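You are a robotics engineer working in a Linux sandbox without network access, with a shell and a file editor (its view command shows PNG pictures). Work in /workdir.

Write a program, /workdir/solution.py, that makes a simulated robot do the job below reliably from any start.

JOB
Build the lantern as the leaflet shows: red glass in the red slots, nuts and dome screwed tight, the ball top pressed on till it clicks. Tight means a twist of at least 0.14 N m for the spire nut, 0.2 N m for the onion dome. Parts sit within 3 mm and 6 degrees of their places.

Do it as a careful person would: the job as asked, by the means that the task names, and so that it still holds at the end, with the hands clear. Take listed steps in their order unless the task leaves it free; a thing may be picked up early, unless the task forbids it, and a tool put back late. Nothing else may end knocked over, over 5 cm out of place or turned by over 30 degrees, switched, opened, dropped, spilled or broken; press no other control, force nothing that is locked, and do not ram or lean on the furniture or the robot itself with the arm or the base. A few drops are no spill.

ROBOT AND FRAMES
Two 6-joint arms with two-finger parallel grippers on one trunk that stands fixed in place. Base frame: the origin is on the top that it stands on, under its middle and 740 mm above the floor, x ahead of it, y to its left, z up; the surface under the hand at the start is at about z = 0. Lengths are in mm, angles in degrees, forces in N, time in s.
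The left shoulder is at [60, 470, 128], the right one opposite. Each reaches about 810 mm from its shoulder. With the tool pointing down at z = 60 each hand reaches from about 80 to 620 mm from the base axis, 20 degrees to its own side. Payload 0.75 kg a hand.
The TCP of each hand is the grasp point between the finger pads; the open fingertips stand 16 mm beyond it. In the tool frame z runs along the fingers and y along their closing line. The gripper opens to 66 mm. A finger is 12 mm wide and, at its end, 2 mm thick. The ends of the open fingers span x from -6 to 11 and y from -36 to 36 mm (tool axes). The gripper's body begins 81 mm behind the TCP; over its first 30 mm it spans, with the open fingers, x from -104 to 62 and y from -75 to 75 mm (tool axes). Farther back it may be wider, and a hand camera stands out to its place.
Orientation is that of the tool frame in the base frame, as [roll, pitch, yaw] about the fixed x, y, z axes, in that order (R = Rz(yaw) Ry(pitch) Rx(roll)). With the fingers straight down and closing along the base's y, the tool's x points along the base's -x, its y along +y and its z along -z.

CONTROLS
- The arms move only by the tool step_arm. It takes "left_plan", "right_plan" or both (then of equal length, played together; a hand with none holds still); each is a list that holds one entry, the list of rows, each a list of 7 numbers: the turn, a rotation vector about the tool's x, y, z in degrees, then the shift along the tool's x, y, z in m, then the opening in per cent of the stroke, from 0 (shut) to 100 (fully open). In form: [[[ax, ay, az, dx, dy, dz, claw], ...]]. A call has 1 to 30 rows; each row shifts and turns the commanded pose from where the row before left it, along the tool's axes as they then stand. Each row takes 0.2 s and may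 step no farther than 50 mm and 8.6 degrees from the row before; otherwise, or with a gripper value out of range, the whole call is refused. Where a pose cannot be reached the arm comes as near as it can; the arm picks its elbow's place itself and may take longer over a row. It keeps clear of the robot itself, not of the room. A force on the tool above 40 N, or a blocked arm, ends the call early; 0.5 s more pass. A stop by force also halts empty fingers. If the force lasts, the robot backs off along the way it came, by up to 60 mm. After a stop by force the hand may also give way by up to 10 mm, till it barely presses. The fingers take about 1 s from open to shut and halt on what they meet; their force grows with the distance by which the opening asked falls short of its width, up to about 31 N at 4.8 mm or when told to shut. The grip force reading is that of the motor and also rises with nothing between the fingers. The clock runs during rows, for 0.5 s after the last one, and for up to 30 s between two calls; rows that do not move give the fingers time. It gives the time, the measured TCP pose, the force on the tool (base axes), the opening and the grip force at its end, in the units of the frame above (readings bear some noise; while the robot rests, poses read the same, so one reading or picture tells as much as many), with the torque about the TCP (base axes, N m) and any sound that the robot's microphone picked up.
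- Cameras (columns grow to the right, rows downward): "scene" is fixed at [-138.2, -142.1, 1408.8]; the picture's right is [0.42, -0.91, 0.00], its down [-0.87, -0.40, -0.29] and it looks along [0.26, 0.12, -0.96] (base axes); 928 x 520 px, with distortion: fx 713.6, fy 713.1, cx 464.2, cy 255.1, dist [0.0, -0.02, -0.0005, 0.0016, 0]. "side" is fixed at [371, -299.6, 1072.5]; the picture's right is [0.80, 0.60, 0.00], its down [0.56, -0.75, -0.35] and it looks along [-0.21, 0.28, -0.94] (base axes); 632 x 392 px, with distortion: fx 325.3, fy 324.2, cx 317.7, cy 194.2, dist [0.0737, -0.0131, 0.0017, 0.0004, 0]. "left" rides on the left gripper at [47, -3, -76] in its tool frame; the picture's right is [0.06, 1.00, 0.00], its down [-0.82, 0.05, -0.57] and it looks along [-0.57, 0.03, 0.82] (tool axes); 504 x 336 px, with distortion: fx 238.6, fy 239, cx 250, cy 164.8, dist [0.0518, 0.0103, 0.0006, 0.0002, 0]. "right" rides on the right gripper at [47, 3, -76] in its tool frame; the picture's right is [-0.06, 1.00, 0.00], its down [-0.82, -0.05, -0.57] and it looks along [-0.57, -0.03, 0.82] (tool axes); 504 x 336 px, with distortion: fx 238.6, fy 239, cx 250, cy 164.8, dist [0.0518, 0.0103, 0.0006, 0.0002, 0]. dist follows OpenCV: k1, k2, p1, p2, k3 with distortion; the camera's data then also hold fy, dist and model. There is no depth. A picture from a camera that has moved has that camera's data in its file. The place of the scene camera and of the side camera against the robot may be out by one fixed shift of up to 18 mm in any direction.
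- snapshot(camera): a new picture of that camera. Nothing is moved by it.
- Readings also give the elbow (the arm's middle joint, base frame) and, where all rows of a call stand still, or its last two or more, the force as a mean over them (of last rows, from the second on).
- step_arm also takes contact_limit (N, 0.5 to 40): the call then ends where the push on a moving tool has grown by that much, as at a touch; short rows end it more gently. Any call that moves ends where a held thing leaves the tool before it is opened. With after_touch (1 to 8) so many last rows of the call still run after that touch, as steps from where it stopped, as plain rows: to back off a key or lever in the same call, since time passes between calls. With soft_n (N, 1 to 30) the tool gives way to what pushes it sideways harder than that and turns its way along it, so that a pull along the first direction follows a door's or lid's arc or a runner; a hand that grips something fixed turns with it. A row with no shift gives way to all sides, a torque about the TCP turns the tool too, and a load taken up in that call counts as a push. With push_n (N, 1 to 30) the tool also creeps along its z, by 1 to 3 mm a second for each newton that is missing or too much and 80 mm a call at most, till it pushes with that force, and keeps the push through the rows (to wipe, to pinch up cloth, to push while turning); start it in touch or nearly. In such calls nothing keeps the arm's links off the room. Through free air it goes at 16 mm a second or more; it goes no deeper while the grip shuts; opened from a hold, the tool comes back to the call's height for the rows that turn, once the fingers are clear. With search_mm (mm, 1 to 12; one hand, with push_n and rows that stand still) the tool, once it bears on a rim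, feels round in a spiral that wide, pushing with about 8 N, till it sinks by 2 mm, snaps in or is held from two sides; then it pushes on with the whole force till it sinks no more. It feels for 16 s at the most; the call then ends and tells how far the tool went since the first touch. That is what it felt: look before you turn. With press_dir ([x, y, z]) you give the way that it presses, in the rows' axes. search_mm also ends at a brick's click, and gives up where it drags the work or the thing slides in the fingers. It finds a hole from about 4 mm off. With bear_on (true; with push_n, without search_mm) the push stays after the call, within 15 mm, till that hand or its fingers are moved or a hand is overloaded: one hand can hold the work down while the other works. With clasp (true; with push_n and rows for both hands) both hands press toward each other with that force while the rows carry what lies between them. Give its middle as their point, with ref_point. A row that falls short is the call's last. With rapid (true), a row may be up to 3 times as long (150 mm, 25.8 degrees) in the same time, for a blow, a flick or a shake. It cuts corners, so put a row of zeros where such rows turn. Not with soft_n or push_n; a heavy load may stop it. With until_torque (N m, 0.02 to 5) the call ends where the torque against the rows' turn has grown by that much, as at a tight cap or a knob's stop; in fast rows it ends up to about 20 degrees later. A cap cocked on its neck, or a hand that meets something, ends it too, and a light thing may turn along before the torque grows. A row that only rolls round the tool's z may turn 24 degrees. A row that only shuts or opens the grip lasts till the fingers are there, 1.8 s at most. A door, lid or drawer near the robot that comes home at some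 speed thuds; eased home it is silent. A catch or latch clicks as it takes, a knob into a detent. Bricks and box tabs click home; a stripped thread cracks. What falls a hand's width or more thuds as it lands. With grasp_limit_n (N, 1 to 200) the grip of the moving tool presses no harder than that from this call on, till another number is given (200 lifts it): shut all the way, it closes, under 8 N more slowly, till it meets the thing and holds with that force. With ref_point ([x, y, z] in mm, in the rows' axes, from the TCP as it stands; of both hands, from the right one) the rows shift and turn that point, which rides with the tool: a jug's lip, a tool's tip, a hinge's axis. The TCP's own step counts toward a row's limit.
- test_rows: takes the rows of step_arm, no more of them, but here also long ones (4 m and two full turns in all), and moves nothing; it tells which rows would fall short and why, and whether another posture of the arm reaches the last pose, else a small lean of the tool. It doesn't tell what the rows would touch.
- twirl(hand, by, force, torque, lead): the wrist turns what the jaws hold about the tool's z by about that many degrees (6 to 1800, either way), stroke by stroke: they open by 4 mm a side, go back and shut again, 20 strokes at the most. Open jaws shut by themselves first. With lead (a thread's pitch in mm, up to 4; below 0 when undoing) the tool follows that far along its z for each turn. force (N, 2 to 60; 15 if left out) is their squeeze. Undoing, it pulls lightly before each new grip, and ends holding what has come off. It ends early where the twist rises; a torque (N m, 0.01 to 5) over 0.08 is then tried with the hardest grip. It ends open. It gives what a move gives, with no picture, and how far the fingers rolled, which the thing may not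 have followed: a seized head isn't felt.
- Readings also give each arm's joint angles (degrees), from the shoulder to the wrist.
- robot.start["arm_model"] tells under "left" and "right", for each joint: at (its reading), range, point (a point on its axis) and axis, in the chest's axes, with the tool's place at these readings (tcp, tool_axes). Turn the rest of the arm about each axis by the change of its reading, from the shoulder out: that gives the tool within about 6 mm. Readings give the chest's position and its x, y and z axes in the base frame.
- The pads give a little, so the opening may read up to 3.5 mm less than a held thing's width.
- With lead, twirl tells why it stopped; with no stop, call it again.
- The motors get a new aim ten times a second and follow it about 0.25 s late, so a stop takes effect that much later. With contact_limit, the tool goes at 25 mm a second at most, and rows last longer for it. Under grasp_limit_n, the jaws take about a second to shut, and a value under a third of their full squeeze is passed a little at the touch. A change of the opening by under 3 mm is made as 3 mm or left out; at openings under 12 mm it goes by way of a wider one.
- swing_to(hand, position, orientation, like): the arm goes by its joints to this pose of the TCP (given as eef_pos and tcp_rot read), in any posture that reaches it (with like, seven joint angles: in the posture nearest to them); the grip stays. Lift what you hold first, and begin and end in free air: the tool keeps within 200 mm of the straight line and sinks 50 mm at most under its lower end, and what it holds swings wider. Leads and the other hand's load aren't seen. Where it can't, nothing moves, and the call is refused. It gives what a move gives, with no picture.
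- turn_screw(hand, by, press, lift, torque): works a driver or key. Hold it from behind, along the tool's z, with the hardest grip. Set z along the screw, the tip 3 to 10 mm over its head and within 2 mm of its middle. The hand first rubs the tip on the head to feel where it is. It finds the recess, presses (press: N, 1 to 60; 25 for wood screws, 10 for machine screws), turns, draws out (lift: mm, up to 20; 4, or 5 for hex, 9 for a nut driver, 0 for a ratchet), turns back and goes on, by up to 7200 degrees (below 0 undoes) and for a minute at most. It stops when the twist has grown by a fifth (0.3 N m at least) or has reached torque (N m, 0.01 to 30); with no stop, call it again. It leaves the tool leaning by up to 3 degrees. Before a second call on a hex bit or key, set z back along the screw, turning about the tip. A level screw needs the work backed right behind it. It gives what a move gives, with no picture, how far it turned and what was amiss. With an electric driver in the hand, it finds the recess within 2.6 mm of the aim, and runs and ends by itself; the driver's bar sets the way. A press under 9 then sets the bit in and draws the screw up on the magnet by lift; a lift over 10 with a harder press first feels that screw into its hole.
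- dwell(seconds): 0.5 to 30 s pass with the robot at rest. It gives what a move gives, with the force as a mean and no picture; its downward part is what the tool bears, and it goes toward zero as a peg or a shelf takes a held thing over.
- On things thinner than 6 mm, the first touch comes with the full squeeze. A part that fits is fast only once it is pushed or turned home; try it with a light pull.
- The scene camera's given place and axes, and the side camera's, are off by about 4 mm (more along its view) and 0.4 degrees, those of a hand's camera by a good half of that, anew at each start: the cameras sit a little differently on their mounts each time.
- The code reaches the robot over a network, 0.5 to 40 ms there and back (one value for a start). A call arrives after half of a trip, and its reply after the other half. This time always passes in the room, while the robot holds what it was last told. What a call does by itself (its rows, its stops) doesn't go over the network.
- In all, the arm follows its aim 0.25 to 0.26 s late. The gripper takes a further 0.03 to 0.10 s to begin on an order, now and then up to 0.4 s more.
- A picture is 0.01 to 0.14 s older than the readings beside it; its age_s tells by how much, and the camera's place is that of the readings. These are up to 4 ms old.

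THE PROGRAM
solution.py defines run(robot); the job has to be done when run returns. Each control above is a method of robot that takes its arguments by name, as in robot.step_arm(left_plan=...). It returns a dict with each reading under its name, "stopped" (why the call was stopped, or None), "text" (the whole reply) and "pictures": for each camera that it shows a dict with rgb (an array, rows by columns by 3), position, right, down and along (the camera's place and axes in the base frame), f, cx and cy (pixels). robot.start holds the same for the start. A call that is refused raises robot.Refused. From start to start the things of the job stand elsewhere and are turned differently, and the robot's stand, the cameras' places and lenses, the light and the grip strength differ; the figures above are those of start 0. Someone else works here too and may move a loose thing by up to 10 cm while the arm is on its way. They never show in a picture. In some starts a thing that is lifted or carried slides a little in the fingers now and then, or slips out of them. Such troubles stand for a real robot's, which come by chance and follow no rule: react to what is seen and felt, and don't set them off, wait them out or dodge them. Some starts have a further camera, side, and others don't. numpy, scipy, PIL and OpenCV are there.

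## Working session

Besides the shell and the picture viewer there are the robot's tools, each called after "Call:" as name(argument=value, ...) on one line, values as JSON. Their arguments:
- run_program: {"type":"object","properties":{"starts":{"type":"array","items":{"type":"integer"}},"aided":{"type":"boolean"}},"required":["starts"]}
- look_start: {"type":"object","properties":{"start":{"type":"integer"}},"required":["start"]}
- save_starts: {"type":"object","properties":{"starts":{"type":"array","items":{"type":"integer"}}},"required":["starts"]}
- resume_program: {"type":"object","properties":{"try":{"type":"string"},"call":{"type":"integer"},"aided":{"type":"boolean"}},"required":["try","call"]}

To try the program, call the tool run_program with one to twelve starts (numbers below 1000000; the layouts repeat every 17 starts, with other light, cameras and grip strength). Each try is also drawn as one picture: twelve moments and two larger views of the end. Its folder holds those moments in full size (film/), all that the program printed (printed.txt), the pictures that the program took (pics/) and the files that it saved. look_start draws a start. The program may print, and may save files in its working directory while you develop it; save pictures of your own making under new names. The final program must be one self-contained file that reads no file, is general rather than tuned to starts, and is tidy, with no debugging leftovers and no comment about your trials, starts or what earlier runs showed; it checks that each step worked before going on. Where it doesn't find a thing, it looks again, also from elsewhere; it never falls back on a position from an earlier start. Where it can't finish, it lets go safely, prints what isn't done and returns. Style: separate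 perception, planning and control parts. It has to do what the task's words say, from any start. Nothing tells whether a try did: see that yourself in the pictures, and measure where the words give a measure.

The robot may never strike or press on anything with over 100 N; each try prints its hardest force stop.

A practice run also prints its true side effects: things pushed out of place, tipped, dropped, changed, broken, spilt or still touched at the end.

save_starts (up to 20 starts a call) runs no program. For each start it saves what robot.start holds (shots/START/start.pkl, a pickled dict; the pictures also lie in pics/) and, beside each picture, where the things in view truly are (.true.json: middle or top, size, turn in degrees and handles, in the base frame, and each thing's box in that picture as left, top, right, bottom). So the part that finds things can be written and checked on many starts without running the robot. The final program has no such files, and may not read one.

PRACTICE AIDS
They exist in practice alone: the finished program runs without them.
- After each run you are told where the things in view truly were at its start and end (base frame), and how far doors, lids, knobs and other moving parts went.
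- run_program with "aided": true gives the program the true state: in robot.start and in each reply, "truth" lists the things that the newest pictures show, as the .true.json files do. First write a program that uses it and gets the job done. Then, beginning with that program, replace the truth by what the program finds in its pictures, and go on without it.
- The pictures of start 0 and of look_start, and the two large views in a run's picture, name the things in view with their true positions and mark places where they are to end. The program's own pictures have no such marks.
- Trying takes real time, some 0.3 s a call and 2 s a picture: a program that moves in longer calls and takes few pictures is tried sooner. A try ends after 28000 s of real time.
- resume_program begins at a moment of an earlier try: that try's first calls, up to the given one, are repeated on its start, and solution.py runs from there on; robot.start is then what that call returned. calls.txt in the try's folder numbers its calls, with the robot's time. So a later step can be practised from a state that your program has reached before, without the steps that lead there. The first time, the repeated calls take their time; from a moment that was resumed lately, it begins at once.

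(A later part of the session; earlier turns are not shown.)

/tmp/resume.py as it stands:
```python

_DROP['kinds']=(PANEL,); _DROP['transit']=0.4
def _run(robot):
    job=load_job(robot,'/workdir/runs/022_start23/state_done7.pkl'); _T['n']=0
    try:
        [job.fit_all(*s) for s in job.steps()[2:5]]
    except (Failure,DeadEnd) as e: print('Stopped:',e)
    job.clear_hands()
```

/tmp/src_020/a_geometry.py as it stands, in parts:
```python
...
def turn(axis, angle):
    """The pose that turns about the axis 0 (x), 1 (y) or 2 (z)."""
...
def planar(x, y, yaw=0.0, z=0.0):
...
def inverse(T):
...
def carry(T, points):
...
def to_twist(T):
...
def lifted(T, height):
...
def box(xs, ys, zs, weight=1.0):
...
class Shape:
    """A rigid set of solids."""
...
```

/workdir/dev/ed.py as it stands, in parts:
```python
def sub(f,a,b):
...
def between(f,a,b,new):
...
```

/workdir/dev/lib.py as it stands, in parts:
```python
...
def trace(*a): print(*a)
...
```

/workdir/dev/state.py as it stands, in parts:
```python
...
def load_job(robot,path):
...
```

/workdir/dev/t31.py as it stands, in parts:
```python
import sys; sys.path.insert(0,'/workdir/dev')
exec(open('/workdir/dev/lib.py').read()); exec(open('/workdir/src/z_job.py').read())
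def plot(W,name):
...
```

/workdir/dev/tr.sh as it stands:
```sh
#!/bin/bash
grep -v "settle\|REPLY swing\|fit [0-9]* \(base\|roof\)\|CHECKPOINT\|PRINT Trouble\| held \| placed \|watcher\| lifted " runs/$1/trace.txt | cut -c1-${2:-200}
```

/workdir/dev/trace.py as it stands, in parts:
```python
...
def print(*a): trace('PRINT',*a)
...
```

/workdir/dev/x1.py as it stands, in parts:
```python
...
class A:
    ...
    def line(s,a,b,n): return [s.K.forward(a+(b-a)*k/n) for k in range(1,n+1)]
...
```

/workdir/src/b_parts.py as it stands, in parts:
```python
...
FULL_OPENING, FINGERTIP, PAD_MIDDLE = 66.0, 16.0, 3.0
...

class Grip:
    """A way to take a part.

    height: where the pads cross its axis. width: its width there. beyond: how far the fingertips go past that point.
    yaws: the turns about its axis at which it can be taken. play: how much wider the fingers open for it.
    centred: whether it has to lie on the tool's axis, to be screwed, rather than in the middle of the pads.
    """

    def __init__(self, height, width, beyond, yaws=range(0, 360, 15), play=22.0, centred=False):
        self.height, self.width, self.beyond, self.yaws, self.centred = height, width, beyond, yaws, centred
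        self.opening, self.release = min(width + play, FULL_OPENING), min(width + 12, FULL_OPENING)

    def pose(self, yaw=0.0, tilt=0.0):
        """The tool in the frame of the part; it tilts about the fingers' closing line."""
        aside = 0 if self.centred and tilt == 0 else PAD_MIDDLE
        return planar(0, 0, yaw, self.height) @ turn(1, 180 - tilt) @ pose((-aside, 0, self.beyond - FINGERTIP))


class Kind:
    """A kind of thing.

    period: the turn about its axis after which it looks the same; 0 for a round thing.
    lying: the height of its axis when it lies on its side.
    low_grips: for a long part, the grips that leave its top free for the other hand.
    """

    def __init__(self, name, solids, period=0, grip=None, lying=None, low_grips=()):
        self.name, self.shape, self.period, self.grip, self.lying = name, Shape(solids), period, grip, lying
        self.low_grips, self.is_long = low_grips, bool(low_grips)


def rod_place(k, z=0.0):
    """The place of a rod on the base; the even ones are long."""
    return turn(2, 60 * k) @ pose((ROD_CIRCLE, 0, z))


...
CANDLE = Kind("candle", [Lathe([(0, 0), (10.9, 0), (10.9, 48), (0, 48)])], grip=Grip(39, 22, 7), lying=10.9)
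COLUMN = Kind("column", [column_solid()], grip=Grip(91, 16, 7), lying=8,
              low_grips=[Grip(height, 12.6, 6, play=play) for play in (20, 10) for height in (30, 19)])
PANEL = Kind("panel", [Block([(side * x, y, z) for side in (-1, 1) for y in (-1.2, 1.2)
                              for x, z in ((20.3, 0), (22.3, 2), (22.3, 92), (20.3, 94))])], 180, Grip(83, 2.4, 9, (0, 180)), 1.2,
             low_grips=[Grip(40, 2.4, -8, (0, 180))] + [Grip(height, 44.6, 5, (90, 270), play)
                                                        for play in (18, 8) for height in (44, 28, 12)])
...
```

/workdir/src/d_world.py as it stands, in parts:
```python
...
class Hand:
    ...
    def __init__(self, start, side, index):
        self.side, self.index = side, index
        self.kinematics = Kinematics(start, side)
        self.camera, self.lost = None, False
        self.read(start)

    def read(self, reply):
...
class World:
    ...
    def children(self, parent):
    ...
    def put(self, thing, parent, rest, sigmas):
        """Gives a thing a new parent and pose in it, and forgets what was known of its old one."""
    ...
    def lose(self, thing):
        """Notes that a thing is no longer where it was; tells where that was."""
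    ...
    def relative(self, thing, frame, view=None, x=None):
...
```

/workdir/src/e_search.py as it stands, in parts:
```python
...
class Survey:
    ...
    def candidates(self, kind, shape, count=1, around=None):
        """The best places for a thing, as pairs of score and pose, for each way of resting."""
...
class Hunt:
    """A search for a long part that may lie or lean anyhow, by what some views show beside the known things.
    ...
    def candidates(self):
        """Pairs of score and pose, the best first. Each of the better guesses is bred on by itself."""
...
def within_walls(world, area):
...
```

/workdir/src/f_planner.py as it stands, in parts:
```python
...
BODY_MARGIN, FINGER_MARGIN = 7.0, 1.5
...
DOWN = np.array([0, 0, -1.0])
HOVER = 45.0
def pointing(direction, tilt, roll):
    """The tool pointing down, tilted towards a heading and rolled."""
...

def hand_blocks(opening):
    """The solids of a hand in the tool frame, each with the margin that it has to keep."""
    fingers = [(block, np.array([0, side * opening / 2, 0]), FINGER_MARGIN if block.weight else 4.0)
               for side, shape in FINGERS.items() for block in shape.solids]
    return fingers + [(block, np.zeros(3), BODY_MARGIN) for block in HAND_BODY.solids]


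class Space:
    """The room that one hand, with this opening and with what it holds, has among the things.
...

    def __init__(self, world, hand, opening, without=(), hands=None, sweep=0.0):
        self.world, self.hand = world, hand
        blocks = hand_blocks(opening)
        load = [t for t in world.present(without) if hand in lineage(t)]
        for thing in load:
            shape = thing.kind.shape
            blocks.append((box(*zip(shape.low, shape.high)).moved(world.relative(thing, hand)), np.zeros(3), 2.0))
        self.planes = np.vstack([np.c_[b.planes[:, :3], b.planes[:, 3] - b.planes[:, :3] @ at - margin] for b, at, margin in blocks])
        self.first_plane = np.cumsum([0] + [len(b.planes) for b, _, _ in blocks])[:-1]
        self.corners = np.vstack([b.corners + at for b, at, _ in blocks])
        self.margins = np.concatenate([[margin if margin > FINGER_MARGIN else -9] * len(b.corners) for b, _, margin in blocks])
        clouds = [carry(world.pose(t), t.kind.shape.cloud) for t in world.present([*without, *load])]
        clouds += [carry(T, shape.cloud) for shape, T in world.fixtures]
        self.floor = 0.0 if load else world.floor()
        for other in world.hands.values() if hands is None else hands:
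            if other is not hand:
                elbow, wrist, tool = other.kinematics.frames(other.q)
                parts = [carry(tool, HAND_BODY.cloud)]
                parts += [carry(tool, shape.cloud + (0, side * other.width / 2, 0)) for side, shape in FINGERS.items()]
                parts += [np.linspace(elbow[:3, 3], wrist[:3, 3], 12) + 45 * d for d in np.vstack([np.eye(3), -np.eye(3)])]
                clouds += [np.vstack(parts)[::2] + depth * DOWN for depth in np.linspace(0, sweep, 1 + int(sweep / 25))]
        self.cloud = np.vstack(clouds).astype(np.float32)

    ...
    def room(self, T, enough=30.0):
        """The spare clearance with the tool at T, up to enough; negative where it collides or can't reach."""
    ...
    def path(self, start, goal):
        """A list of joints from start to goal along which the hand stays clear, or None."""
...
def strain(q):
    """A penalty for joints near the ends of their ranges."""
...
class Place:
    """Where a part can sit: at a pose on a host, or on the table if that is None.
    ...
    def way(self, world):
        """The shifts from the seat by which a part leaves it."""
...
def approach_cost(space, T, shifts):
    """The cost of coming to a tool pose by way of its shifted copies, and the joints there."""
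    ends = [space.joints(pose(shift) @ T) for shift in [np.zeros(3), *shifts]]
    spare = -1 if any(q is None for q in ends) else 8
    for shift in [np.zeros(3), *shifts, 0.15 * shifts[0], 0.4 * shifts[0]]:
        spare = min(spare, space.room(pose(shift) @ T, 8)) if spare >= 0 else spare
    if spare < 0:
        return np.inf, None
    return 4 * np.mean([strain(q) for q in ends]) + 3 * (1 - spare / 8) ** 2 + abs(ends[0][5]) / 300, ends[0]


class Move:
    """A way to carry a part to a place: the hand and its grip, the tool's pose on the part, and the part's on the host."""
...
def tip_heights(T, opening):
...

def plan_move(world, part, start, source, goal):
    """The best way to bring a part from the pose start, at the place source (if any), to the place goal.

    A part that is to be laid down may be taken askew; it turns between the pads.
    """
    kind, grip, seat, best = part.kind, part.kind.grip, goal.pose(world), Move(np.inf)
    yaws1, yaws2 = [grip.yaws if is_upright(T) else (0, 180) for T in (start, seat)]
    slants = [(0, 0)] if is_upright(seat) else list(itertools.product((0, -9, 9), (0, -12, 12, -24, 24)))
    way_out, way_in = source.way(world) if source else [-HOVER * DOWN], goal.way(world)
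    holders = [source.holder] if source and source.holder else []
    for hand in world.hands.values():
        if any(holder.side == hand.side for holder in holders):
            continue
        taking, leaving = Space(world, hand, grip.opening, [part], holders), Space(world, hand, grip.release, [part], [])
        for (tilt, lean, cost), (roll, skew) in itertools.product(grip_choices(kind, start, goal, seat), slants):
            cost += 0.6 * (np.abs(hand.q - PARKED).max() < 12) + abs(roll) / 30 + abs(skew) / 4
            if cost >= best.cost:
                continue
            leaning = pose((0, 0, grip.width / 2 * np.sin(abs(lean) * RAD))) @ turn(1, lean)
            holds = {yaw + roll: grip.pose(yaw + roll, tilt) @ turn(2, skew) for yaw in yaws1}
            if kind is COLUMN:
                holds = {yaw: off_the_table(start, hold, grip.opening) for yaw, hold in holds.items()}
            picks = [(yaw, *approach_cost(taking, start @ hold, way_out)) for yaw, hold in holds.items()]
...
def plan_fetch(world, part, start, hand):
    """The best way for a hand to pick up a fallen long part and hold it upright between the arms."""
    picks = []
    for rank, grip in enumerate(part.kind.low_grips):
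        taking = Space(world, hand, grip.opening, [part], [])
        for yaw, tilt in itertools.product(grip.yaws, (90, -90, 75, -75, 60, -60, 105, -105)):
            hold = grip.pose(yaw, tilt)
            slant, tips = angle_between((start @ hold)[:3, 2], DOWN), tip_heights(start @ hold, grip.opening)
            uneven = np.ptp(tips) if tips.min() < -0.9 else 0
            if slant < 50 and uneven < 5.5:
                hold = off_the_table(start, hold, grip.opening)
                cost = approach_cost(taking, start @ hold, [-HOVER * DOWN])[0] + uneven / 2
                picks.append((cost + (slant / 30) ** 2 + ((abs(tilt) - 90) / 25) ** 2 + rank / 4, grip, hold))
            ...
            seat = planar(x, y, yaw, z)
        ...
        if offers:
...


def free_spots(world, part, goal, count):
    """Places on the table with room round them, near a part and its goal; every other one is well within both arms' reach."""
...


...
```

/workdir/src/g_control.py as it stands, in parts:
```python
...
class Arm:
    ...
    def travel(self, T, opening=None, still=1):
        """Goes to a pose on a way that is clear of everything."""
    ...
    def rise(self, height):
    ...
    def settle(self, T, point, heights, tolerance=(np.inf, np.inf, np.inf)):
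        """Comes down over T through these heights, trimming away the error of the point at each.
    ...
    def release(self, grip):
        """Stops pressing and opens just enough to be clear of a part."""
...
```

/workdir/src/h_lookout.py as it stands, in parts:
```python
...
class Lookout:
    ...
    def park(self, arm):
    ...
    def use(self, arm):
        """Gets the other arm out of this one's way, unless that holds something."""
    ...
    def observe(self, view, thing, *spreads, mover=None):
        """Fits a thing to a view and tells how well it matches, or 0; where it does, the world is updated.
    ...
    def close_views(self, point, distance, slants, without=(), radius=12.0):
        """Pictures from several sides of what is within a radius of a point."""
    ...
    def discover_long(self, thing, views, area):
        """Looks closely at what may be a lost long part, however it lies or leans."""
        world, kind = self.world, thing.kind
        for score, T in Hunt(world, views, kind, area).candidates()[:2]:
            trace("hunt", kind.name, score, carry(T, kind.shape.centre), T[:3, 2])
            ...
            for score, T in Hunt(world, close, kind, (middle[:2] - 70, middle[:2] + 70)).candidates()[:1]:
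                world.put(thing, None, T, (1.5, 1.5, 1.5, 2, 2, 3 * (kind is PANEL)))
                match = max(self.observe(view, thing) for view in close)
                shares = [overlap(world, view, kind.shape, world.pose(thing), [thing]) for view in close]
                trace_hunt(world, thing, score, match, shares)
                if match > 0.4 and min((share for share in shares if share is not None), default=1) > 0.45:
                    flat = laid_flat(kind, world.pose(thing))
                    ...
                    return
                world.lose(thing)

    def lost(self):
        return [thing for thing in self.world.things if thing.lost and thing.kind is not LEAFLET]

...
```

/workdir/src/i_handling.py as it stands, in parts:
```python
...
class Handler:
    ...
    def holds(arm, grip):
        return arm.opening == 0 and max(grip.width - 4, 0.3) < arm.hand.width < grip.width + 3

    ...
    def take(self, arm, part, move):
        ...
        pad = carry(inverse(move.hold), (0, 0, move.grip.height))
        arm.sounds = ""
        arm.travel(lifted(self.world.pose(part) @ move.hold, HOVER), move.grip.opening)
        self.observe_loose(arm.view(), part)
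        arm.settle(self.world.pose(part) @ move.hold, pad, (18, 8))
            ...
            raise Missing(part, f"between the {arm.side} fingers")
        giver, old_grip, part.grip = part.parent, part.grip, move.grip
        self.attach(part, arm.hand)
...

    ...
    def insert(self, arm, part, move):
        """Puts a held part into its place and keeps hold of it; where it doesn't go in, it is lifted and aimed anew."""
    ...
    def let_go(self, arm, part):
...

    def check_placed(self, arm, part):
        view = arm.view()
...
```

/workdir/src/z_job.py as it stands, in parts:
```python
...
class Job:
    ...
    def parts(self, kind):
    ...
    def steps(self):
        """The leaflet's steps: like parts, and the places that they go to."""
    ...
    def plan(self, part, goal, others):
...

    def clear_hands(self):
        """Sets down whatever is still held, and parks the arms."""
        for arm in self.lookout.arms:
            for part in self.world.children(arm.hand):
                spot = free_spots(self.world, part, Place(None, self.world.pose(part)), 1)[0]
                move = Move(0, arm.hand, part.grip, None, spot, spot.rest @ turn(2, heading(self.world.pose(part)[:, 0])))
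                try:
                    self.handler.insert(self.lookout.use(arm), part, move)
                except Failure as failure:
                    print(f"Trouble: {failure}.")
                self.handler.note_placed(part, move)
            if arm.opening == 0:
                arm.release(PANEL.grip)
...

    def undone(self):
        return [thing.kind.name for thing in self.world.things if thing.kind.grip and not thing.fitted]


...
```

View /tmp/a.png

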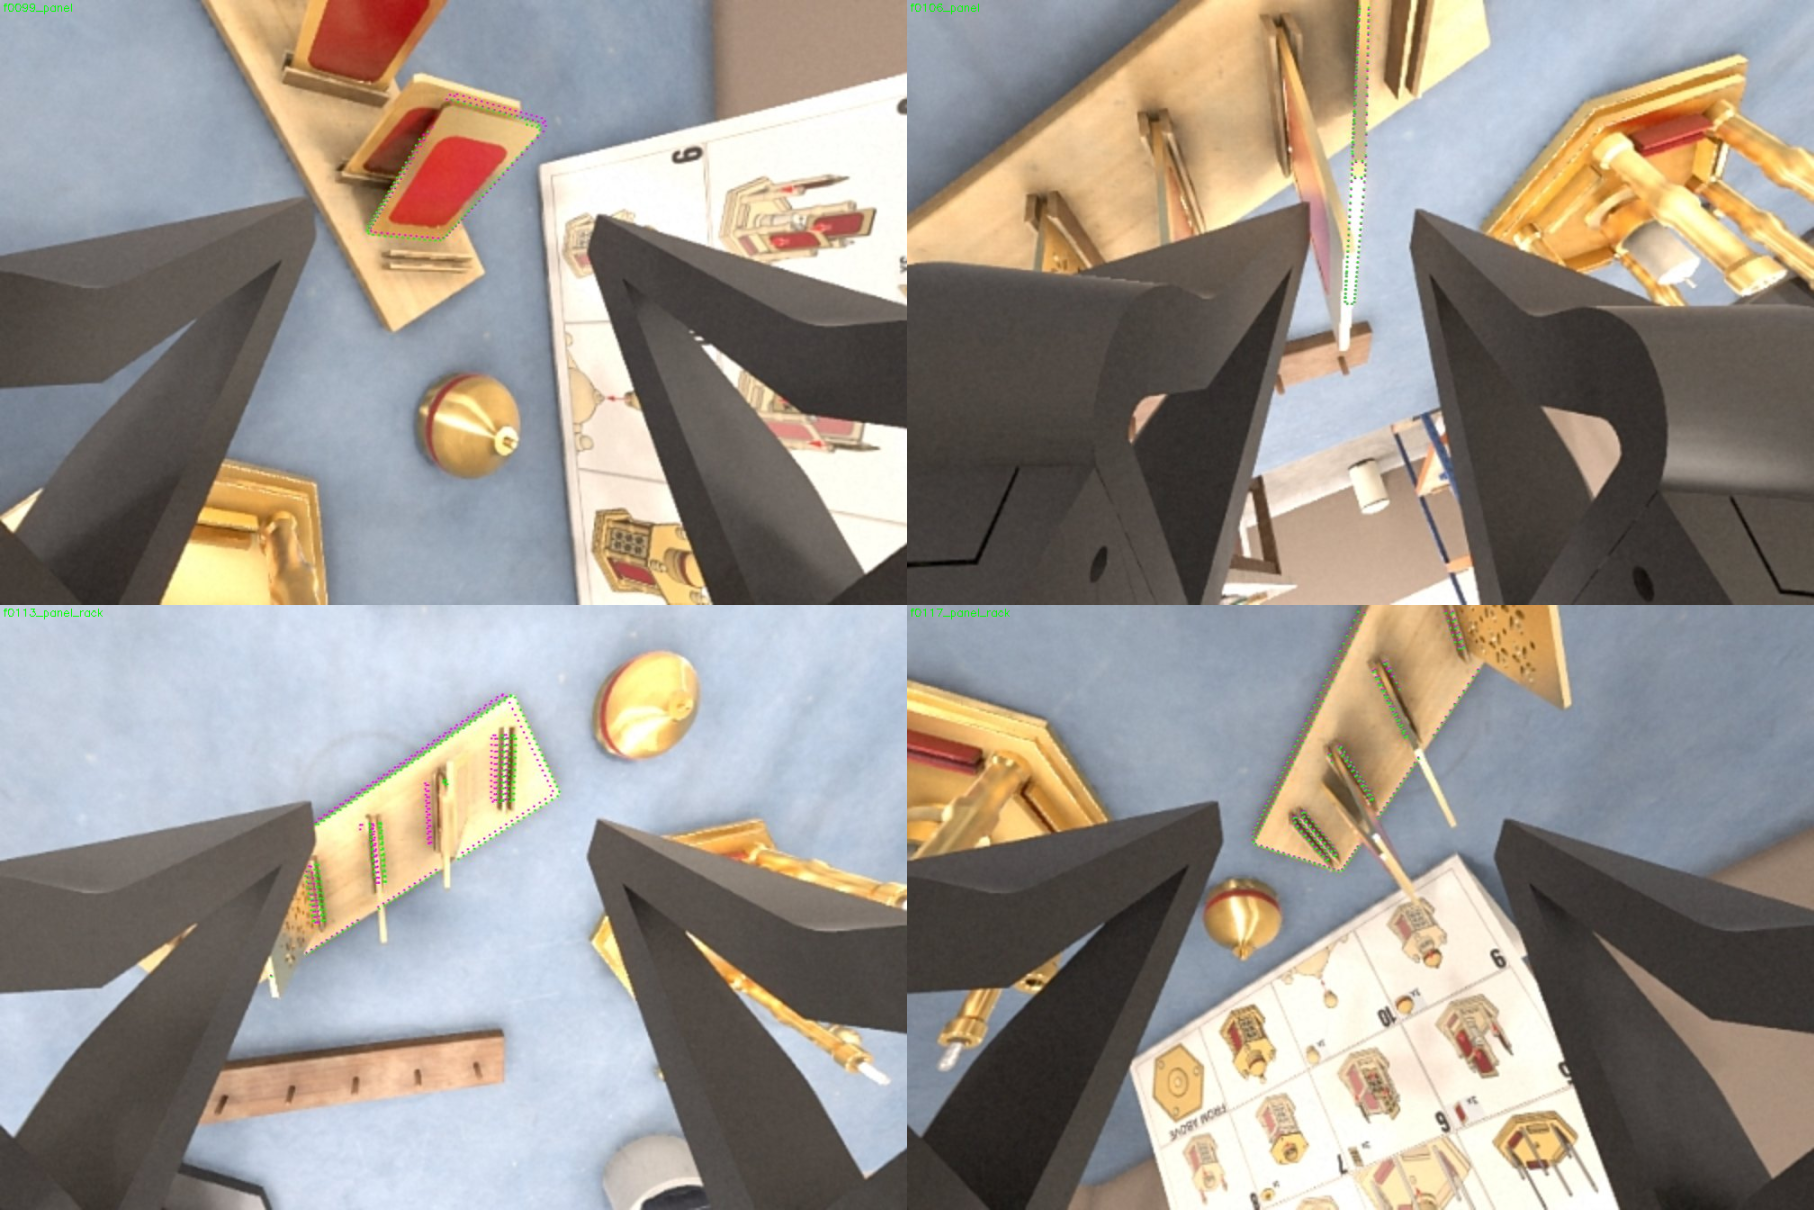

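```bash
cd /workdir; export OMP_NUM_THREADS=1 OPENBLAS_NUM_THREADS=1; python3 - <<'E'
import sys; sys.path.insert(0,'dev')
from ed import *
B='src/b_parts.py'
between(B,'class Grip:','def rod_place','''class Grip:
    """A way to take a part.

    height: where the pads cross its axis. width: its width there. beyond: how far the fingertips go past that point.
    yaws: the turns about its axis at which it can be taken. play: how much wider the fingers open for it.
    centred: whether it has to lie on the tool's axis, to be screwed, rather than in the middle of the pads.
    aside: how far beside its axis a flat part is taken.
    """

    def __init__(self, height, width, beyond, yaws=range(0, 360, 15), play=22.0, centred=False, aside=0.0):
        self.height, self.width, self.beyond, self.yaws, self.centred, self.aside = height, width, beyond, yaws, centred, aside
        self.opening, self.release = min(width + play, FULL_OPENING), min(width + 12, FULL_OPENING)

    def pose(self, yaw=0.0, tilt=0.0):
        """The tool in the frame of the part; it tilts about the fingers' closing line."""
        middle = 0 if self.centred and tilt == 0 else PAD_MIDDLE
        return (planar(0, 0, yaw, self.height) @ pose((self.aside, 0, 0)) @ turn(1, 180 - tilt)
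                @ pose((-middle, 0, self.beyond - FINGERTIP)))


class Kind:
    """A kind of thing.

    period: the turn about its axis after which it looks the same; 0 for a round thing.
    lying: the height of its axis when it lies on its side.
    spare_grips: grips at its top for where the usual one has no room.
    low_grips: for a long part, the grips that leave its top free for the other hand.
    """

    def __init__(self, name, solids, period=0, grip=None, lying=None, spare_grips=(), low_grips=()):
        self.name, self.shape, self.period, self.grip, self.lying = name, Shape(solids), period, grip, lying
        self.spare_grips, self.low_grips, self.is_long = spare_grips, low_grips, bool(low_grips)


''')
sub(B,'''             low_grips=[Grip(40, 2.4, -8''','''             spare_grips=[Grip(83, 2.4, 9, (0, 180), 14, aside=aside) for aside in (0, -11, 11, -17, 17)],
             low_grips=[Grip(40, 2.4, -8''')
sub(B,'''lying=8,
''','''lying=8, spare_grips=[Grip(91, 16, 7, play=10)],
''')
F='src/f_planner.py'
sub(F,'''def hand_blocks(opening):
    """The solids of a hand in the tool frame, each with the margin that it has to keep."""
''','''def hand_blocks(opening, grasping):
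    """The solids of a hand in the tool frame, each with the margin that it has to keep; a grasp needs the gap free, too."""
    gap = [(box((-2, 8), (-opening / 2, opening / 2), (-10, FINGERTIP)), np.zeros(3), FINGER_MARGIN)] if grasping else []
''')
sub(F,"    return fingers + [(block","    return gap + fingers + [(block")
sub(F,"without=(), hands=None, sweep=0.0):\n        self.world, self.hand = world, hand\n        blocks = hand_blocks(opening)","without=(), hands=None, sweep=0.0, grasping=False):\n        self.world, self.hand = world, hand\n        blocks = hand_blocks(opening, grasping)")
sub(F,'''    return 4 * np.mean([strain(q) for q in ends]) + 3 * (1 - spare / 8) ** 2 + abs(ends[0][5]) / 300, ends[0]
''','''    tried = sum(np.abs(to_twist(inverse(T) @ other)).max() < 12 for other in space.hand.failed_grasps)
    return 4 * np.mean([strain(q) for q in ends]) + 3 * (1 - spare / 8) ** 2 + abs(ends[0][5]) / 300 + 2 * tried, ends[0]
''')
between(F,'def plan_move(','    yaws1, yaws2','''def plan_move(world, part, start, source, goal):
    """The best way to bring a part from the pose start, at the place source (if any), to the place goal."""
    for grip in (part.kind.grip, *(part.kind.spare_grips if source is None else ())):
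        move = plan_move_with(world, part, grip, start, source, goal)
        if move.hand:
            break
    return move


def plan_move_with(world, part, grip, start, source, goal):
    """The best such way with one grip. A part that is to be laid down may be taken askew; it turns between the pads."""
    kind, seat, best = part.kind, goal.pose(world), Move(np.inf)
''')
sub(F,"way_out, way_in = source.way(world) if source else [-HOVER * DOWN], goal.way(world)","way_out, way_in = [-HOVER * DOWN, *(source.way(world) if source else ())], goal.way(world)")
sub(F,'''        taking, leaving = Space(world, hand, grip.opening, [part], holders), Space(world, hand, grip.release, [part], [])
''','''        taking = Space(world, hand, grip.opening, [part], holders, grasping=source is None)
        leaving = Space(world, hand, grip.release, [part], [])
''')
sub(F,"taking = Space(world, hand, grip.opening, [part], [])","taking = Space(world, hand, grip.opening, [part], [], grasping=True)")
sub(F,'''def free_spots(''','''def plan_set_down(world, part, hand):
    """A tool pose that rests a held part on the table: upright if it is held by its top, else under the upright tool."""
    held, space = world.relative(part, hand), Space(world, hand, part.grip.release, [part], [])
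    tool = pose(rotation=held[:3, :3].T) if held[2, 2] < -0.5 else pointing(0, 0, 0)
    tool = lifted(tool, -min(carry(tool @ held, part.kind.shape.cloud)[:, 2].min(), tip_heights(tool, 0).min()))
    options = [spot.rest @ turn(2, yaw) @ tool for spot in free_spots(world, part, Place(None, world.pose(part)), 8)
               for yaw in range(0, 360, 30)]
    return min(options, key=lambda T: approach_cost(space, T, [-HOVER * DOWN])[0])


def free_spots(''')
D='src/d_world.py'
sub(D,"self.camera, self.lost = None, False","self.camera, self.lost, self.failed_grasps = None, False, []")
I='src/i_handling.py'
sub(I,"< arm.hand.width < grip.width + 3","< arm.hand.width < grip.width + min(3, 0.25 * grip.width)")
sub(I,'''        arm.sounds = ""
''','''        arm.sounds = ""
        arm.hand.failed_grasps.append(self.world.pose(part) @ move.hold)
''')
sub(I,'''        giver, old_grip, part.grip''','''        arm.hand.failed_grasps.pop()
        giver, old_grip, part.grip''')
sub(I,'''    def check_placed(self, arm, part):''','''    def set_down(self, arm, part):
        """Rests a held part on a free spot of the table and lets go of it."""
        T = plan_set_down(self.world, part, arm.hand)
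        arm.travel(lifted(T, HOVER))
        arm.settle(T, np.zeros(3), (18, 8, 3, 0))
        self.world.put(part, None, self.world.pose(part), (2, 2, 2, 2, 2, 2))
        self.let_go(arm, part)

    def check_placed(self, arm, part):''')
Z='src/z_job.py'
between(Z,'    def clear_hands(self):','    def undone','''    def clear_hands(self):
        """Sets down whatever is still held, and parks the arms."""
        for arm in self.lookout.arms:
            for part in self.world.children(arm.hand):
                self.handler.set_down(self.lookout.use(arm), part)
            if arm.opening == 0:
                arm.release(PANEL.grip)
                arm.rise(HOVER)
        for arm in self.lookout.arms:
            self.lookout.park(arm)

''')
H='src/h_lookout.py'
between(H,'        for score, T in Hunt(world, views, kind, area).candidates()[:2]:','                world.put(thing, None, T, (1.5','''        nearby = within_walls(world, thing.rest[:2, 3] + [(-110,), (110,)])
        guesses = Hunt(world, views, kind, nearby).candidates()[:1] + Hunt(world, views, kind, area).candidates()[:2]
        for score, T in guesses:
            trace("hunt", kind.name, score, carry(T, kind.shape.centre), T[:3, 2])
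            if score < 0.04 * np.prod(np.sort(kind.shape.high - kind.shape.low)[1:]):
                continue
            middle = carry(T, kind.shape.centre)
            close = self.close_views(middle, 200, (5, 35, 35), radius=45)
            for score, T in Hunt(world, close, kind, (middle[:2] - 70, middle[:2] + 70)).candidates()[:1]:
''')
sub(H,"match = max(self.observe(view, thing) for view in close)","match = np.median([self.observe(view, thing) for view in close])")
sub(H,"if match > 0.4 and","if match > 0.37 and")
sub(H,'''                world.lose(thing)

''','''                world.lose(thing)
                thing.rest = last_seen

''')
sub(H,'''        world, kind = self.world, thing.kind
        nearby = within_walls(world, thing.rest[:2, 3] + [(-110,), (110,)])''','''        world, kind, last_seen = self.world, thing.kind, thing.rest
        nearby = within_walls(world, last_seen[:2, 3] + [(-110,), (110,)])''')
E
cat > dev/t49.py <<'E'
exec(open('/workdir/dev/t31.py').read().split("if __name__")[0])
J=load_job(None,'/workdir/runs/023_start23/state_trouble109.pkl'); W=J.world
p=[t for t in J.parts(PANEL) if t.parent is None][0]; parts,places=J.steps()[3]
t=time.time(); m=J.plan(p,places[0],places[1:]); print(m.grip.aside,time.time()-t)
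for h in W.hands.values(): print(plan_fetch(W,p,W.pose(p),h).cost)
J=load_job(None,'/workdir/runs/023_start23/state_trouble345.pkl'); W=J.world
p=W.children(W.hands['left'])[0]; print(plan_set_down(W,p,W.hands['left']))
E
python3 dev/t49.py
```

```text
move panel left 10.105615721252361 tilt 59.99999999995279 grip 28 44.6 5 direct False [230.   0. 150.]
0.0 0.9203112125396729
4.418678560043105
inf
[[  0.   1.  -0. 110.]
 [  1.  -0.  -0. -65.]
 [ -0.   0.  -1.  16.]
 [  0.   0.   0.   1.]]
```

```bash
cd /workdir; export OMP_NUM_THREADS=1 OPENBLAS_NUM_THREADS=1; python3 dev/mkresume.py 023_start23 trouble79 "_DROP['kinds']=(PANEL,); _DROP['transit']=0.4" "a=job.lookout.arms[0]; p=job.world.children(a.hand)[0]; _DROP['done'].add(p); a.release(PANEL.grip); a.rise(45); job.lookout.find([job.world.lose(p)]); [job.fit_all(*s) for s in job.steps()[3:5]]"; python3 dev/names.py
```

```text
call 79
unused ['finger_solids']
unused methods []
```

Call:
resume_program(try="023_start23", call=520, aided=true)

```text
start 23: the program ran to its end; ended at 1403 s after 416 calls; force stops 0; side effects: none; picture: runs/024_start23/film.png
truly, at the start (base frame, mm): lantern base middle [287.0, -30.0, 63.0], turned -90.0 degrees; candle socket middle [472.0, -152.0, 14.0], turned -131.0 degrees; short candle middle [433.0, -59.0, 29.0], turned -93.0 degrees; lantern column middle [225.0, 409.0, 60.0], turned -97.0 degrees; pierced brass panel middle [331.0, 350.0, 59.0], turned -7.0 degrees; lantern column middle [219.0, 360.0, 60.0], turned -97.0 degrees; red glass panel middle [391.0, 212.0, 59.0], turned -7.0 degrees; lantern column middle [213.0, 310.0, 60.0], turned -97.0 degrees; pierced brass panel middle [351.0, 304.0, 59.0], turned -7.0 degrees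; lantern column middle [207.0, 260.0, 60.0], turned -97.0 degrees; red glass panel middle [411.0, 167.0, 59.0], turned -7.0 degrees; lantern column middle [201.0, 211.0, 60.0], turned -97.0 degrees; pierced brass panel middle [371.0, 258.0, 59.0], turned -7.0 degrees; lantern column middle [194.0, 161.0, 60.0], turned -97.0 degrees; red glass panel middle [431.0, 121.0, 59.0], turned -7.0 degrees; lantern roof middle [234.0, -356.0, 14.0], turned 118.0 degrees
truly, at the end (base frame, mm): lantern base middle [287.0, -30.0, 63.0], turned -90.0 degrees; lantern column middle [233.0, 1.0, 64.0], turned 101.0 degrees; pierced brass panel middle [331.0, 351.0, 59.0], turned -7.0 degrees; lantern column middle [341.0, 2.0, 64.0], turned 178.0 degrees; red glass panel middle [261.0, 14.0, 63.0], turned 30.0 degrees; lantern column middle [288.0, 32.0, 64.0], turned 143.0 degrees; pierced brass panel middle [351.0, 305.0, 59.0], turned -7.0 degrees; lantern column middle [233.0, -60.0, 64.0], turned -69.0 degrees; red glass panel middle [341.0, -29.0, 63.0], turned -90.0 degrees; lantern column middle [341.0, -61.0, 64.0], turned -88.0 degrees; pierced brass panel middle [258.0, 30.0, 46.0], turned 30.0 degrees; lantern column middle [287.0, -92.0, 64.0], turned -106.0 degrees; red glass panel middle [259.0, -75.0, 63.0], turned 150.0 degrees; lantern roof middle [234.0, -356.0, 14.0], turned 118.0 degrees; spire nut middle [138.0, -18.0, 10.0], turned -51.0 degrees; spire nut middle [221.0, -157.0, 10.0], turned -43.0 degrees
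troubles 3 | [415 1381s] PRINT Stopped: can't find: panel | [416 1403s] real 673.95 cpu 130.88 MB 316
```

```bash
cd /workdir; dev/tr.sh 024_start23 | grep -v "fit [0-9]* \(column\|panel rack\)" | head -120
```

```text
[8 757s] hunt panel 541.73 [428.04 161.12  61.23] [0.04 0.34 0.94]
[14 772s] fit 10 panel match 0.72 n 88 cost 12.94 d [ 1.03  1.22 -5.43  0.12 -0.75  1.92]
[14 772s] fit 12 panel match 0.68 n 104 cost 9.19 d [ 0.13  0.32 -1.45 -0.15  0.09  1.19]
[14 772s] fit 14 panel match 0.74 n 97 cost 0.80 d [ 0.15  0.24 -0.32  0.02 -0.07 -0.14]
[14 772s] HUNTED panel 580.69 match 0.72 shares [None, None, None] [425.53 157.55  56.27] tilt 21.00 head 83.58 TRUE red glass panel [423.0, 151.0, 56.0] yaw -7.0 tilt 21 z [12.0, 101.0]
[14 772s] move panel left 10.62 tilt 60.00 grip 28 44.60 5 direct False [230.   0. 150.]
[17 783s] fit 17 panel match 0.85 n 127 cost 4.31 d [-0.41  1.19 -1.18  0.05  0.1   0.33]
[20 786s] fit 20 panel match 0.89 n 125 cost 0.08 d [-0.03 -0.13 -0.13 -0.02 -0.02 -0.02]
[23 789s] gripped panel 42.90 27.00 [14.7, -21.1, 10.2]
[26 796s] fit 26 panel match 0.88 n 104 cost 10.70 d [ 0.72 -2.   -1.48 -0.99 -0.36  0.08]
[26 796s] offered [233.48   0.75 149.87] [-0.02 -0.02  1.  ] [-48.36  43.06  60.08 -61.62  91.85 -71.61]
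[26 796s] move panel right 5.56 tilt 10.00 grip 83 2.40 9 direct True [263.73 -72.27  16.85]
[28 800s] fit 28 panel match 0.83 n 95 cost 0.26 d [-0.38 -0.16 -0.15 -0.01  0.01 -0.29]
[31 803s] fit 31 panel match 0.87 n 135 cost 1.39 d [-0.21  0.27  0.71  0.18 -0.04  0.01]
[35 807s] gripped panel 1.40 27.00 [3.4, 7.4, 3.0]
[42 817s] fit 42 panel match 0.82 n 108 cost 9.01 d [-1.79  1.09  0.37  0.15  0.26 -0.13]
[45 819s] fit 45 panel match 0.91 n 61 cost 3.35 d [-0.18  0.35  1.2   0.08 -0.3  -0.04]
[49 823s] sink 4.00 reached 4.24 [-0.33 -0.59  0.24  0.11  0.04  0.07] [2.4, 1.4, 5.2]
[50 824s] sink -2.00 reached 0.08 [-0.13  0.17  2.08  0.36 -0.12 -0.11] [2.6, 1.9, 10.0]
[53 827s] fit 53 panel match 0.83 n 82 cost 1.92 d [ 0.02 -0.86 -0.6  -0.09  0.69 -0.18]
[53 827s] DONE 9 panel [263.71 -71.    63.29] TRUE red glass panel [259.0, -75.0, 63.0] yaw 150.0 tilt 0 z [16.0, 110.0]
[53 827s] move panel left 4.30 tilt 20.00 grip 83 2.40 9 direct True [344.29 -24.67  16.74]
[56 835s] fit 56 panel match 0.88 n 92 cost 3.65 d [-0.48  0.38  0.07  4.56 -0.1   0.05]
[59 838s] fit 59 panel match 0.87 n 138 cost 1.77 d [ 0.17  0.73  0.23  0.28 -0.1  -0.21]
[64 842s] gripped panel 1.40 27.00 [4.2, -4.3, 4.0]
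[69 847s] DROPPED panel lift [415.02 162.93  67.59]
[69 847s] TROUBLE the panel is not in the left hand [415.75 167.12 114.4 ] ['_insert2', 'check_width'] TRUE red glass panel [391.0, 214.0, 59.0] yaw -7.0 tilt 5 z [12.0, 106.0]
[79 860s] fit 77 panel None
[79 860s] fit 79 panel match 0.06 n 94 cost 9.89 d [-2.55  1.45 -1.58  0.06 -2.54 -0.48]
[85 868s] hunt panel 458.67 [419.75 176.62  30.41] [-0.03  0.88  0.48]
[91 882s] fit 87 panel match 0.90 n 134 cost 0.99 d [ 0.52 -0.42 -0.43  1.4  -0.15 -1.51]
[91 882s] fit 89 panel match 0.76 n 82 cost 0.83 d [-0.09 -0.04 -0.35 -0.08 -0.03  0.12]
[91 882s] fit 91 panel match 0.92 n 134 cost 3.10 d [-0.41  0.12  0.41 -0.11 -0.05  0.11]
[91 882s] HUNTED panel 625.50 match 0.90 shares [None, None, None] [415.53 175.34  35.19] tilt 61.53 head 94.22 TRUE red glass panel [414.0, 169.0, 36.0] yaw 4.0 tilt 61 z [12.0, 59.0]
[91 882s] move panel left 5.04 tilt 75.00 grip 44 44.60 5 direct False [230.   0. 150.]
[93 891s] fit 93 panel match 0.87 n 137 cost 1.39 d [ 0.38  0.21 -0.25  0.39  0.    0.31]
[96 893s] fit 96 panel match 0.87 n 130 cost 0.54 d [-0.06 -0.04  0.06 -0.17 -0.05  0.34]
[99 896s] gripped panel 43.20 27.00 [4.7, -3.8, 7.9]
[102 904s] fit 102 panel match 0.89 n 115 cost 21.44 d [ 0.31  0.63 -1.81  0.84 -1.25 -0.36]
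[102 904s] offered [229.11   1.74 146.79] [ 0.   -0.02  1.  ] [-90.35  22.05 101.24  88.88  57.06  60.88]
[102 904s] move panel right 3.65 tilt 10.00 grip 83 2.40 9 direct True [344.11 -23.83  16.67]
[104 908s] fit 104 panel match 0.82 n 94 cost 3.86 d [ 1.36 -0.92  0.46 -0.02  0.22 -0.72]
[107 911s] fit 107 panel match 0.89 n 134 cost 0.67 d [ 0.12 -0.27  0.39  0.11 -0.1   0.04]
[110 914s] gripped panel 1.40 26.80 [6.9, 22.1, 5.8]
[118 929s] fit 118 panel match 0.87 n 107 cost 5.09 d [-0.69  0.88 -0.14  0.06  0.03 -0.1 ]
[121 931s] fit 121 panel match 0.88 n 59 cost 3.58 d [-0.32  0.   -0.06 -0.11  0.15 -0.29]
[129 938s] sink 4.00 reached 5.63 [ 0.06 -0.57  1.63  0.32 -0.08 -0.14] [0.3, -2.2, -0.4]
[130 939s] sink -2.00 reached 5.06 [ 0.17  0.43  7.06  0.52 -0.2   0.13] [0.8, 0.1, 4.6]
[131 941s] rocked 1.50 0.60
[132 942s] sink -2.00 reached 0.60 [-0.63  0.06  2.6   0.21 -0.08 -0.06] [-5.6, -9.8, -1.0]
[135 944s] fit 135 panel match 0.83 n 84 cost 1.34 d [ 0.2  -0.14 -0.63 -0.08  0.74 -0.05]
[135 944s] DONE 10 panel [344.03 -23.33  63.09] TRUE red glass panel [341.0, -29.0, 63.0] yaw -90.0 tilt 0 z [16.0, 110.0]
[135 944s] move panel left 3.58 tilt 0.00 grip 83 2.40 9 direct True [262.68  21.99  16.85]
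[138 951s] fit 138 panel match 0.88 n 106 cost 3.57 d [-0.63  0.25  0.    4.54  0.04  0.03]
[141 954s] fit 141 panel match 0.87 n 137 cost 2.01 d [ 0.16  0.88 -0.2   0.28 -0.11 -0.01]
[144 957s] gripped panel 1.40 26.90 [2.4, -1.6, 7.3]
[149 962s] DROPPED panel lift [393.65 222.31  67.75]
[149 962s] TROUBLE the panel is not in the left hand [394.36 226.05 114.59] ['_insert2', 'check_width'] TRUE red glass panel [392.0, 243.0, 57.0] yaw -3.0 tilt 19 z [12.0, 102.0]
[159 974s] fit 157 panel match 0.52 n 106 cost 28.28 d [ 2.79  1.97  1.21 -4.94 -1.12 -0.38]
[159 974s] fit 159 panel match 0.14 n 106 cost 3.27 d [ 1.42 -1.54  1.31  0.08 -0.01 -0.63]
[165 982s] hunt panel 851.36 [397.1  251.14  53.84] [0.06 0.35 0.93]
[171 996s] fit 167 panel match 0.87 n 104 cost 12.24 d [-1.86  1.47 -3.39  3.42 -2.65  3.38]
[171 996s] fit 169 panel match 0.71 n 111 cost 5.79 d [ 0.31 -0.59 -0.92 -0.1  -0.1   0.39]
[171 996s] fit 171 panel match 0.87 n 122 cost 1.04 d [-0.12  0.11 -0.16 -0.03 -0.08 -0.13]
[171 996s] HUNTED panel 771.03 match 0.87 shares [None, None, None] [393.52 249.65  57.12] tilt 19.55 head 86.36 TRUE red glass panel [392.0, 243.0, 57.0] yaw -3.0 tilt 19 z [12.0, 102.0]
[171 996s] move panel left 9.35 tilt 10.00 grip 83 2.40 9 direct True [262.69  21.98  16.88]
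[174 1008s] fit 174 panel match 0.74 n 38 cost 0.56 d [ 0.12  0.33  0.16 -0.05 -0.27  0.13]
[177 1011s] fit 177 panel match 0.74 n 110 cost 0.39 d [ 0.07  0.32  0.16  0.12 -0.02  0.27]
[180 1014s] gripped panel 2.30 26.80 [-4.0, 1.6, 5.4]
[185 1020s] fit 185 panel match 0.82 n 38 cost 19.56 d [-4.24  0.41  1.12  0.57  1.61 -0.28]
[188 1023s] fit 188 panel match 0.84 n 19 cost 3.61 d [-0.09 -0.04  0.32  0.21  0.01 -0.17]
[195 1028s] sink 4.00 reached 12.31 [ 0.37 -1.02  8.31 -0.67 -0.29  0.12] [-0.9, -4.4, 16.1]
[199 1037s] fit 199 panel match 0.62 n 31 cost 4.29 d [ 3.41  0.52  0.07  0.06 -1.61 -0.02]
[200 1037s] fit 200 panel match 0.93 n 19 cost 0.67 d [-0.05 -0.23  0.12  0.05  0.01  0.11]
[207 1042s] sink 4.00 reached 12.70 [ 1.95 -2.56  8.7  -0.99 -0.59 -0.07] [3.7, -12.1, 20.0]
[210 1044s] fit 210 panel match 0.66 n 54 cost 0.88 d [-0.74 -0.02 -1.6  -0.02  1.82  0.07] LOOSE
[211 1044s] fit 211 panel match 0.81 n 21 cost 4.10 d [-0.54  0.32 -0.29  0.24 -0.24  0.2 ]
[219 1051s] sink 4.00 reached -0.95 [-3.14  2.55 -4.95  0.49  0.92 -0.1 ] [4.6, -8.4, 12.2]
[220 1052s] sink -2.00 reached -1.44 [-1.47  0.23  0.56  0.02  0.54 -0.14] [7.2, -14.9, 18.4]
[223 1054s] fit 223 panel match 0.67 n 66 cost 26.17 d [ 0.13 -4.39 -1.33 -1.92  0.02 -0.07]
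[223 1054s] DONE 11 panel [264.62  19.9   62.66] TRUE red glass panel [261.0, 14.0, 63.0] yaw 30.0 tilt 4 z [16.0, 110.0]
[223 1054s] move panel left 5.49 tilt 0.00 grip 83 2.40 9 direct False [236.43 -24.76  16.93]
[226 1064s] fit 226 panel match 0.47 n 105 cost 1.82 d [ 1.49  0.5   0.01 -0.7   0.1  -0.05]
[229 1067s] fit 229 panel match 0.47 n 135 cost 8.65 d [ 0.79 -0.24  0.03 -0.92  0.21 -0.79]
[232 1070s] gripped panel 0.00 18.60 [-1.8, 1.6, 2.9]
[232 1070s] TROUBLE the panel is not between the left fingers [369.58 261.27  58.55] ['take'] TRUE pierced brass panel [351.0, 305.0, 59.0] yaw -7.0 tilt 3 z [12.0, 106.0]
[242 1081s] fit 240 panel match 0.20 n 85 cost 6.77 d [-2.89 -0.87  0.99  0.82 -1.23 -1.17]
[242 1081s] fit 242 panel match 0.12 n 94 cost 7.24 d [ 2.42  0.98 -3.12 -1.29 -0.01  1.2 ]
[248 1090s] hunt panel 242.12 [423.29 235.99  31.97] [ 0.4  -0.91  0.06]
[254 1103s] fit 250 panel match 0.50 n 86 cost 21.51 d [ 1.08  6.    0.03 -0.49 -0.18 -8.02]
[254 1103s] fit 252 panel match 0.06 n 110 cost 1.74 d [ 0.22 -0.94  0.37  0.03  1.11 -2.54]
[254 1103s] fit 254 panel match 0.28 n 74 cost 12.54 d [ 1.   -1.59  0.25 -0.18  0.09 -6.17]
[254 1103s] HUNTED panel 169.86 match 0.28 shares [0.34, 0.25, None] [433.4  217.46  29.68] tilt 86.97 head -65.96 TRUE pierced brass panel [351.0, 305.0, 59.0] yaw -7.0 tilt 3 z [12.0, 106.0]
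[254 1103s] hunt panel 550.54 [290.32 544.66  21.06] [ 1.   -0.08  0.05]
[260 1113s] fit 256 panel match 0.59 n 98 cost 1.08 d [ 0.17  0.2   0.37 -0.27  0.33  2.93]
[260 1113s] fit 258 panel match 0.30 n 82 cost 9.42 d [-1.17 -0.81 -0.03  0.07 -1.72  0.14]
[260 1113s] fit 260 panel match 0.14 n 105 cost 6.30 d [ 2.45  0.41 -0.05  0.07  1.95 -0.16]
[260 1113s] HUNTED panel 542.03 match 0.30 shares [0.17, 0.26, 0.56] [259.92 591.95  21.66] tilt 90.78 head -179.62 TRUE pierced brass panel [331.0, 351.0, 59.0] yaw -7.0 tilt 3 z [12.0, 106.0]
[260 1113s] hunt panel 549.06 [218.86 550.99  16.71] [ 1. -0.  0.]
[266 1126s] fit 262 panel match 0.54 n 104 cost 8.16 d [-0.65  1.94  1.57  0.45 -0.41  7.03]
[266 1126s] fit 264 panel match 0.22 n 112 cost 0.68 d [ 0.33  0.03  0.66  0.22 -0.69 -0.01]
[266 1126s] fit 266 panel match 0.29 n 102 cost 15.29 d [-3.54 -1.75  0.71  1.47 -3.92 -0.82]
[266 1126s] HUNTED panel 399.67 match 0.29 shares [0.65, 0.7, 0.34] [231.34 583.78  13.72] tilt 94.82 head 0.64 TRUE pierced brass panel [331.0, 351.0, 59.0] yaw -7.0 tilt 3 z [12.0, 106.0]
[299 1169s] hunt panel -54.81 [372.71 163.87  23.44] [ 0.4  -0.92  0.  ]
[299 1169s] hunt panel -13.29 [705.96 394.14  26.72] [-0.45 -0.84  0.31]
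[299 1169s] hunt panel -13.55 [709.64 431.53  24.04] [-0.34 -0.91  0.24]
[306 1199s] hunt panel 259.02 [423.   235.8   32.06] [ 0.41 -0.91  0.04]
[312 1212s] fit 308 panel match 0.54 n 85 cost 28.96 d [-0.58  2.38 -0.34 -0.68  0.27 15.42]
[312 1212s] fit 310 panel match 0.01 n 92 cost 0.89 d [-0.16 -0.16 -0.46 -0.13 -1.01 -0.04]
[312 1212s] fit 312 panel match 0.35 n 122 cost 2.54 d [-1.67  0.55  0.7  -0.26 -1.56  0.4 ]
[312 1212s] HUNTED panel 182.83 match 0.35 shares [0.34, 0.24, None] [419.96 246.37  25.7 ] tilt 88.56 head 113.80 TRUE pierced brass panel [351.0, 305.0, 59.0] yaw -7.0 tilt 3 z [12.0, 106.0]
[312 1212s] hunt panel 552.51 [242.58 547.75  18.51] [ 1.   -0.03  0.02]
[318 1222s] fit 314 panel match 0.59 n 100 cost 0.27 d [-0.08  0.8   0.13  0.06 -0.19  0.27]
[318 1222s] fit 316 panel match 0.49 n 71 cost 4.89 d [ 0.01  0.68 -0.24  0.03  0.08 -0.11]
[318 1222s] fit 318 panel match 0.15 n 101 cost 2.22 d [-1.87 -0.39  0.57 -0.03  0.13 -0.08]
[318 1222s] HUNTED panel 629.94 match 0.49 shares [0.17, 0.16, 0.6] [270.99 592.19  24.37] tilt 88.81 head -179.47 TRUE pierced brass panel [331.0, 351.0, 59.0] yaw -7.0 tilt 3 z [12.0, 106.0]
[318 1222s] hunt panel 551.79 [233.87 548.16  18.41] [ 1.   -0.04  0.03]
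[324 1234s] fit 320 panel match 0.40 n 68 cost 0.32 d [-0.03  0.73  0.   -0.19 -0.07 -0.98]
[324 1234s] fit 322 panel match 0.50 n 71 cost 0.72 d [-0.08  0.12 -0.07  0.02 -0.08  0.94]
[324 1234s] fit 324 panel match 0.16 n 100 cost 1.67 d [-1.62 -0.34  0.44 -0.01 -0.39 -0.17]
```

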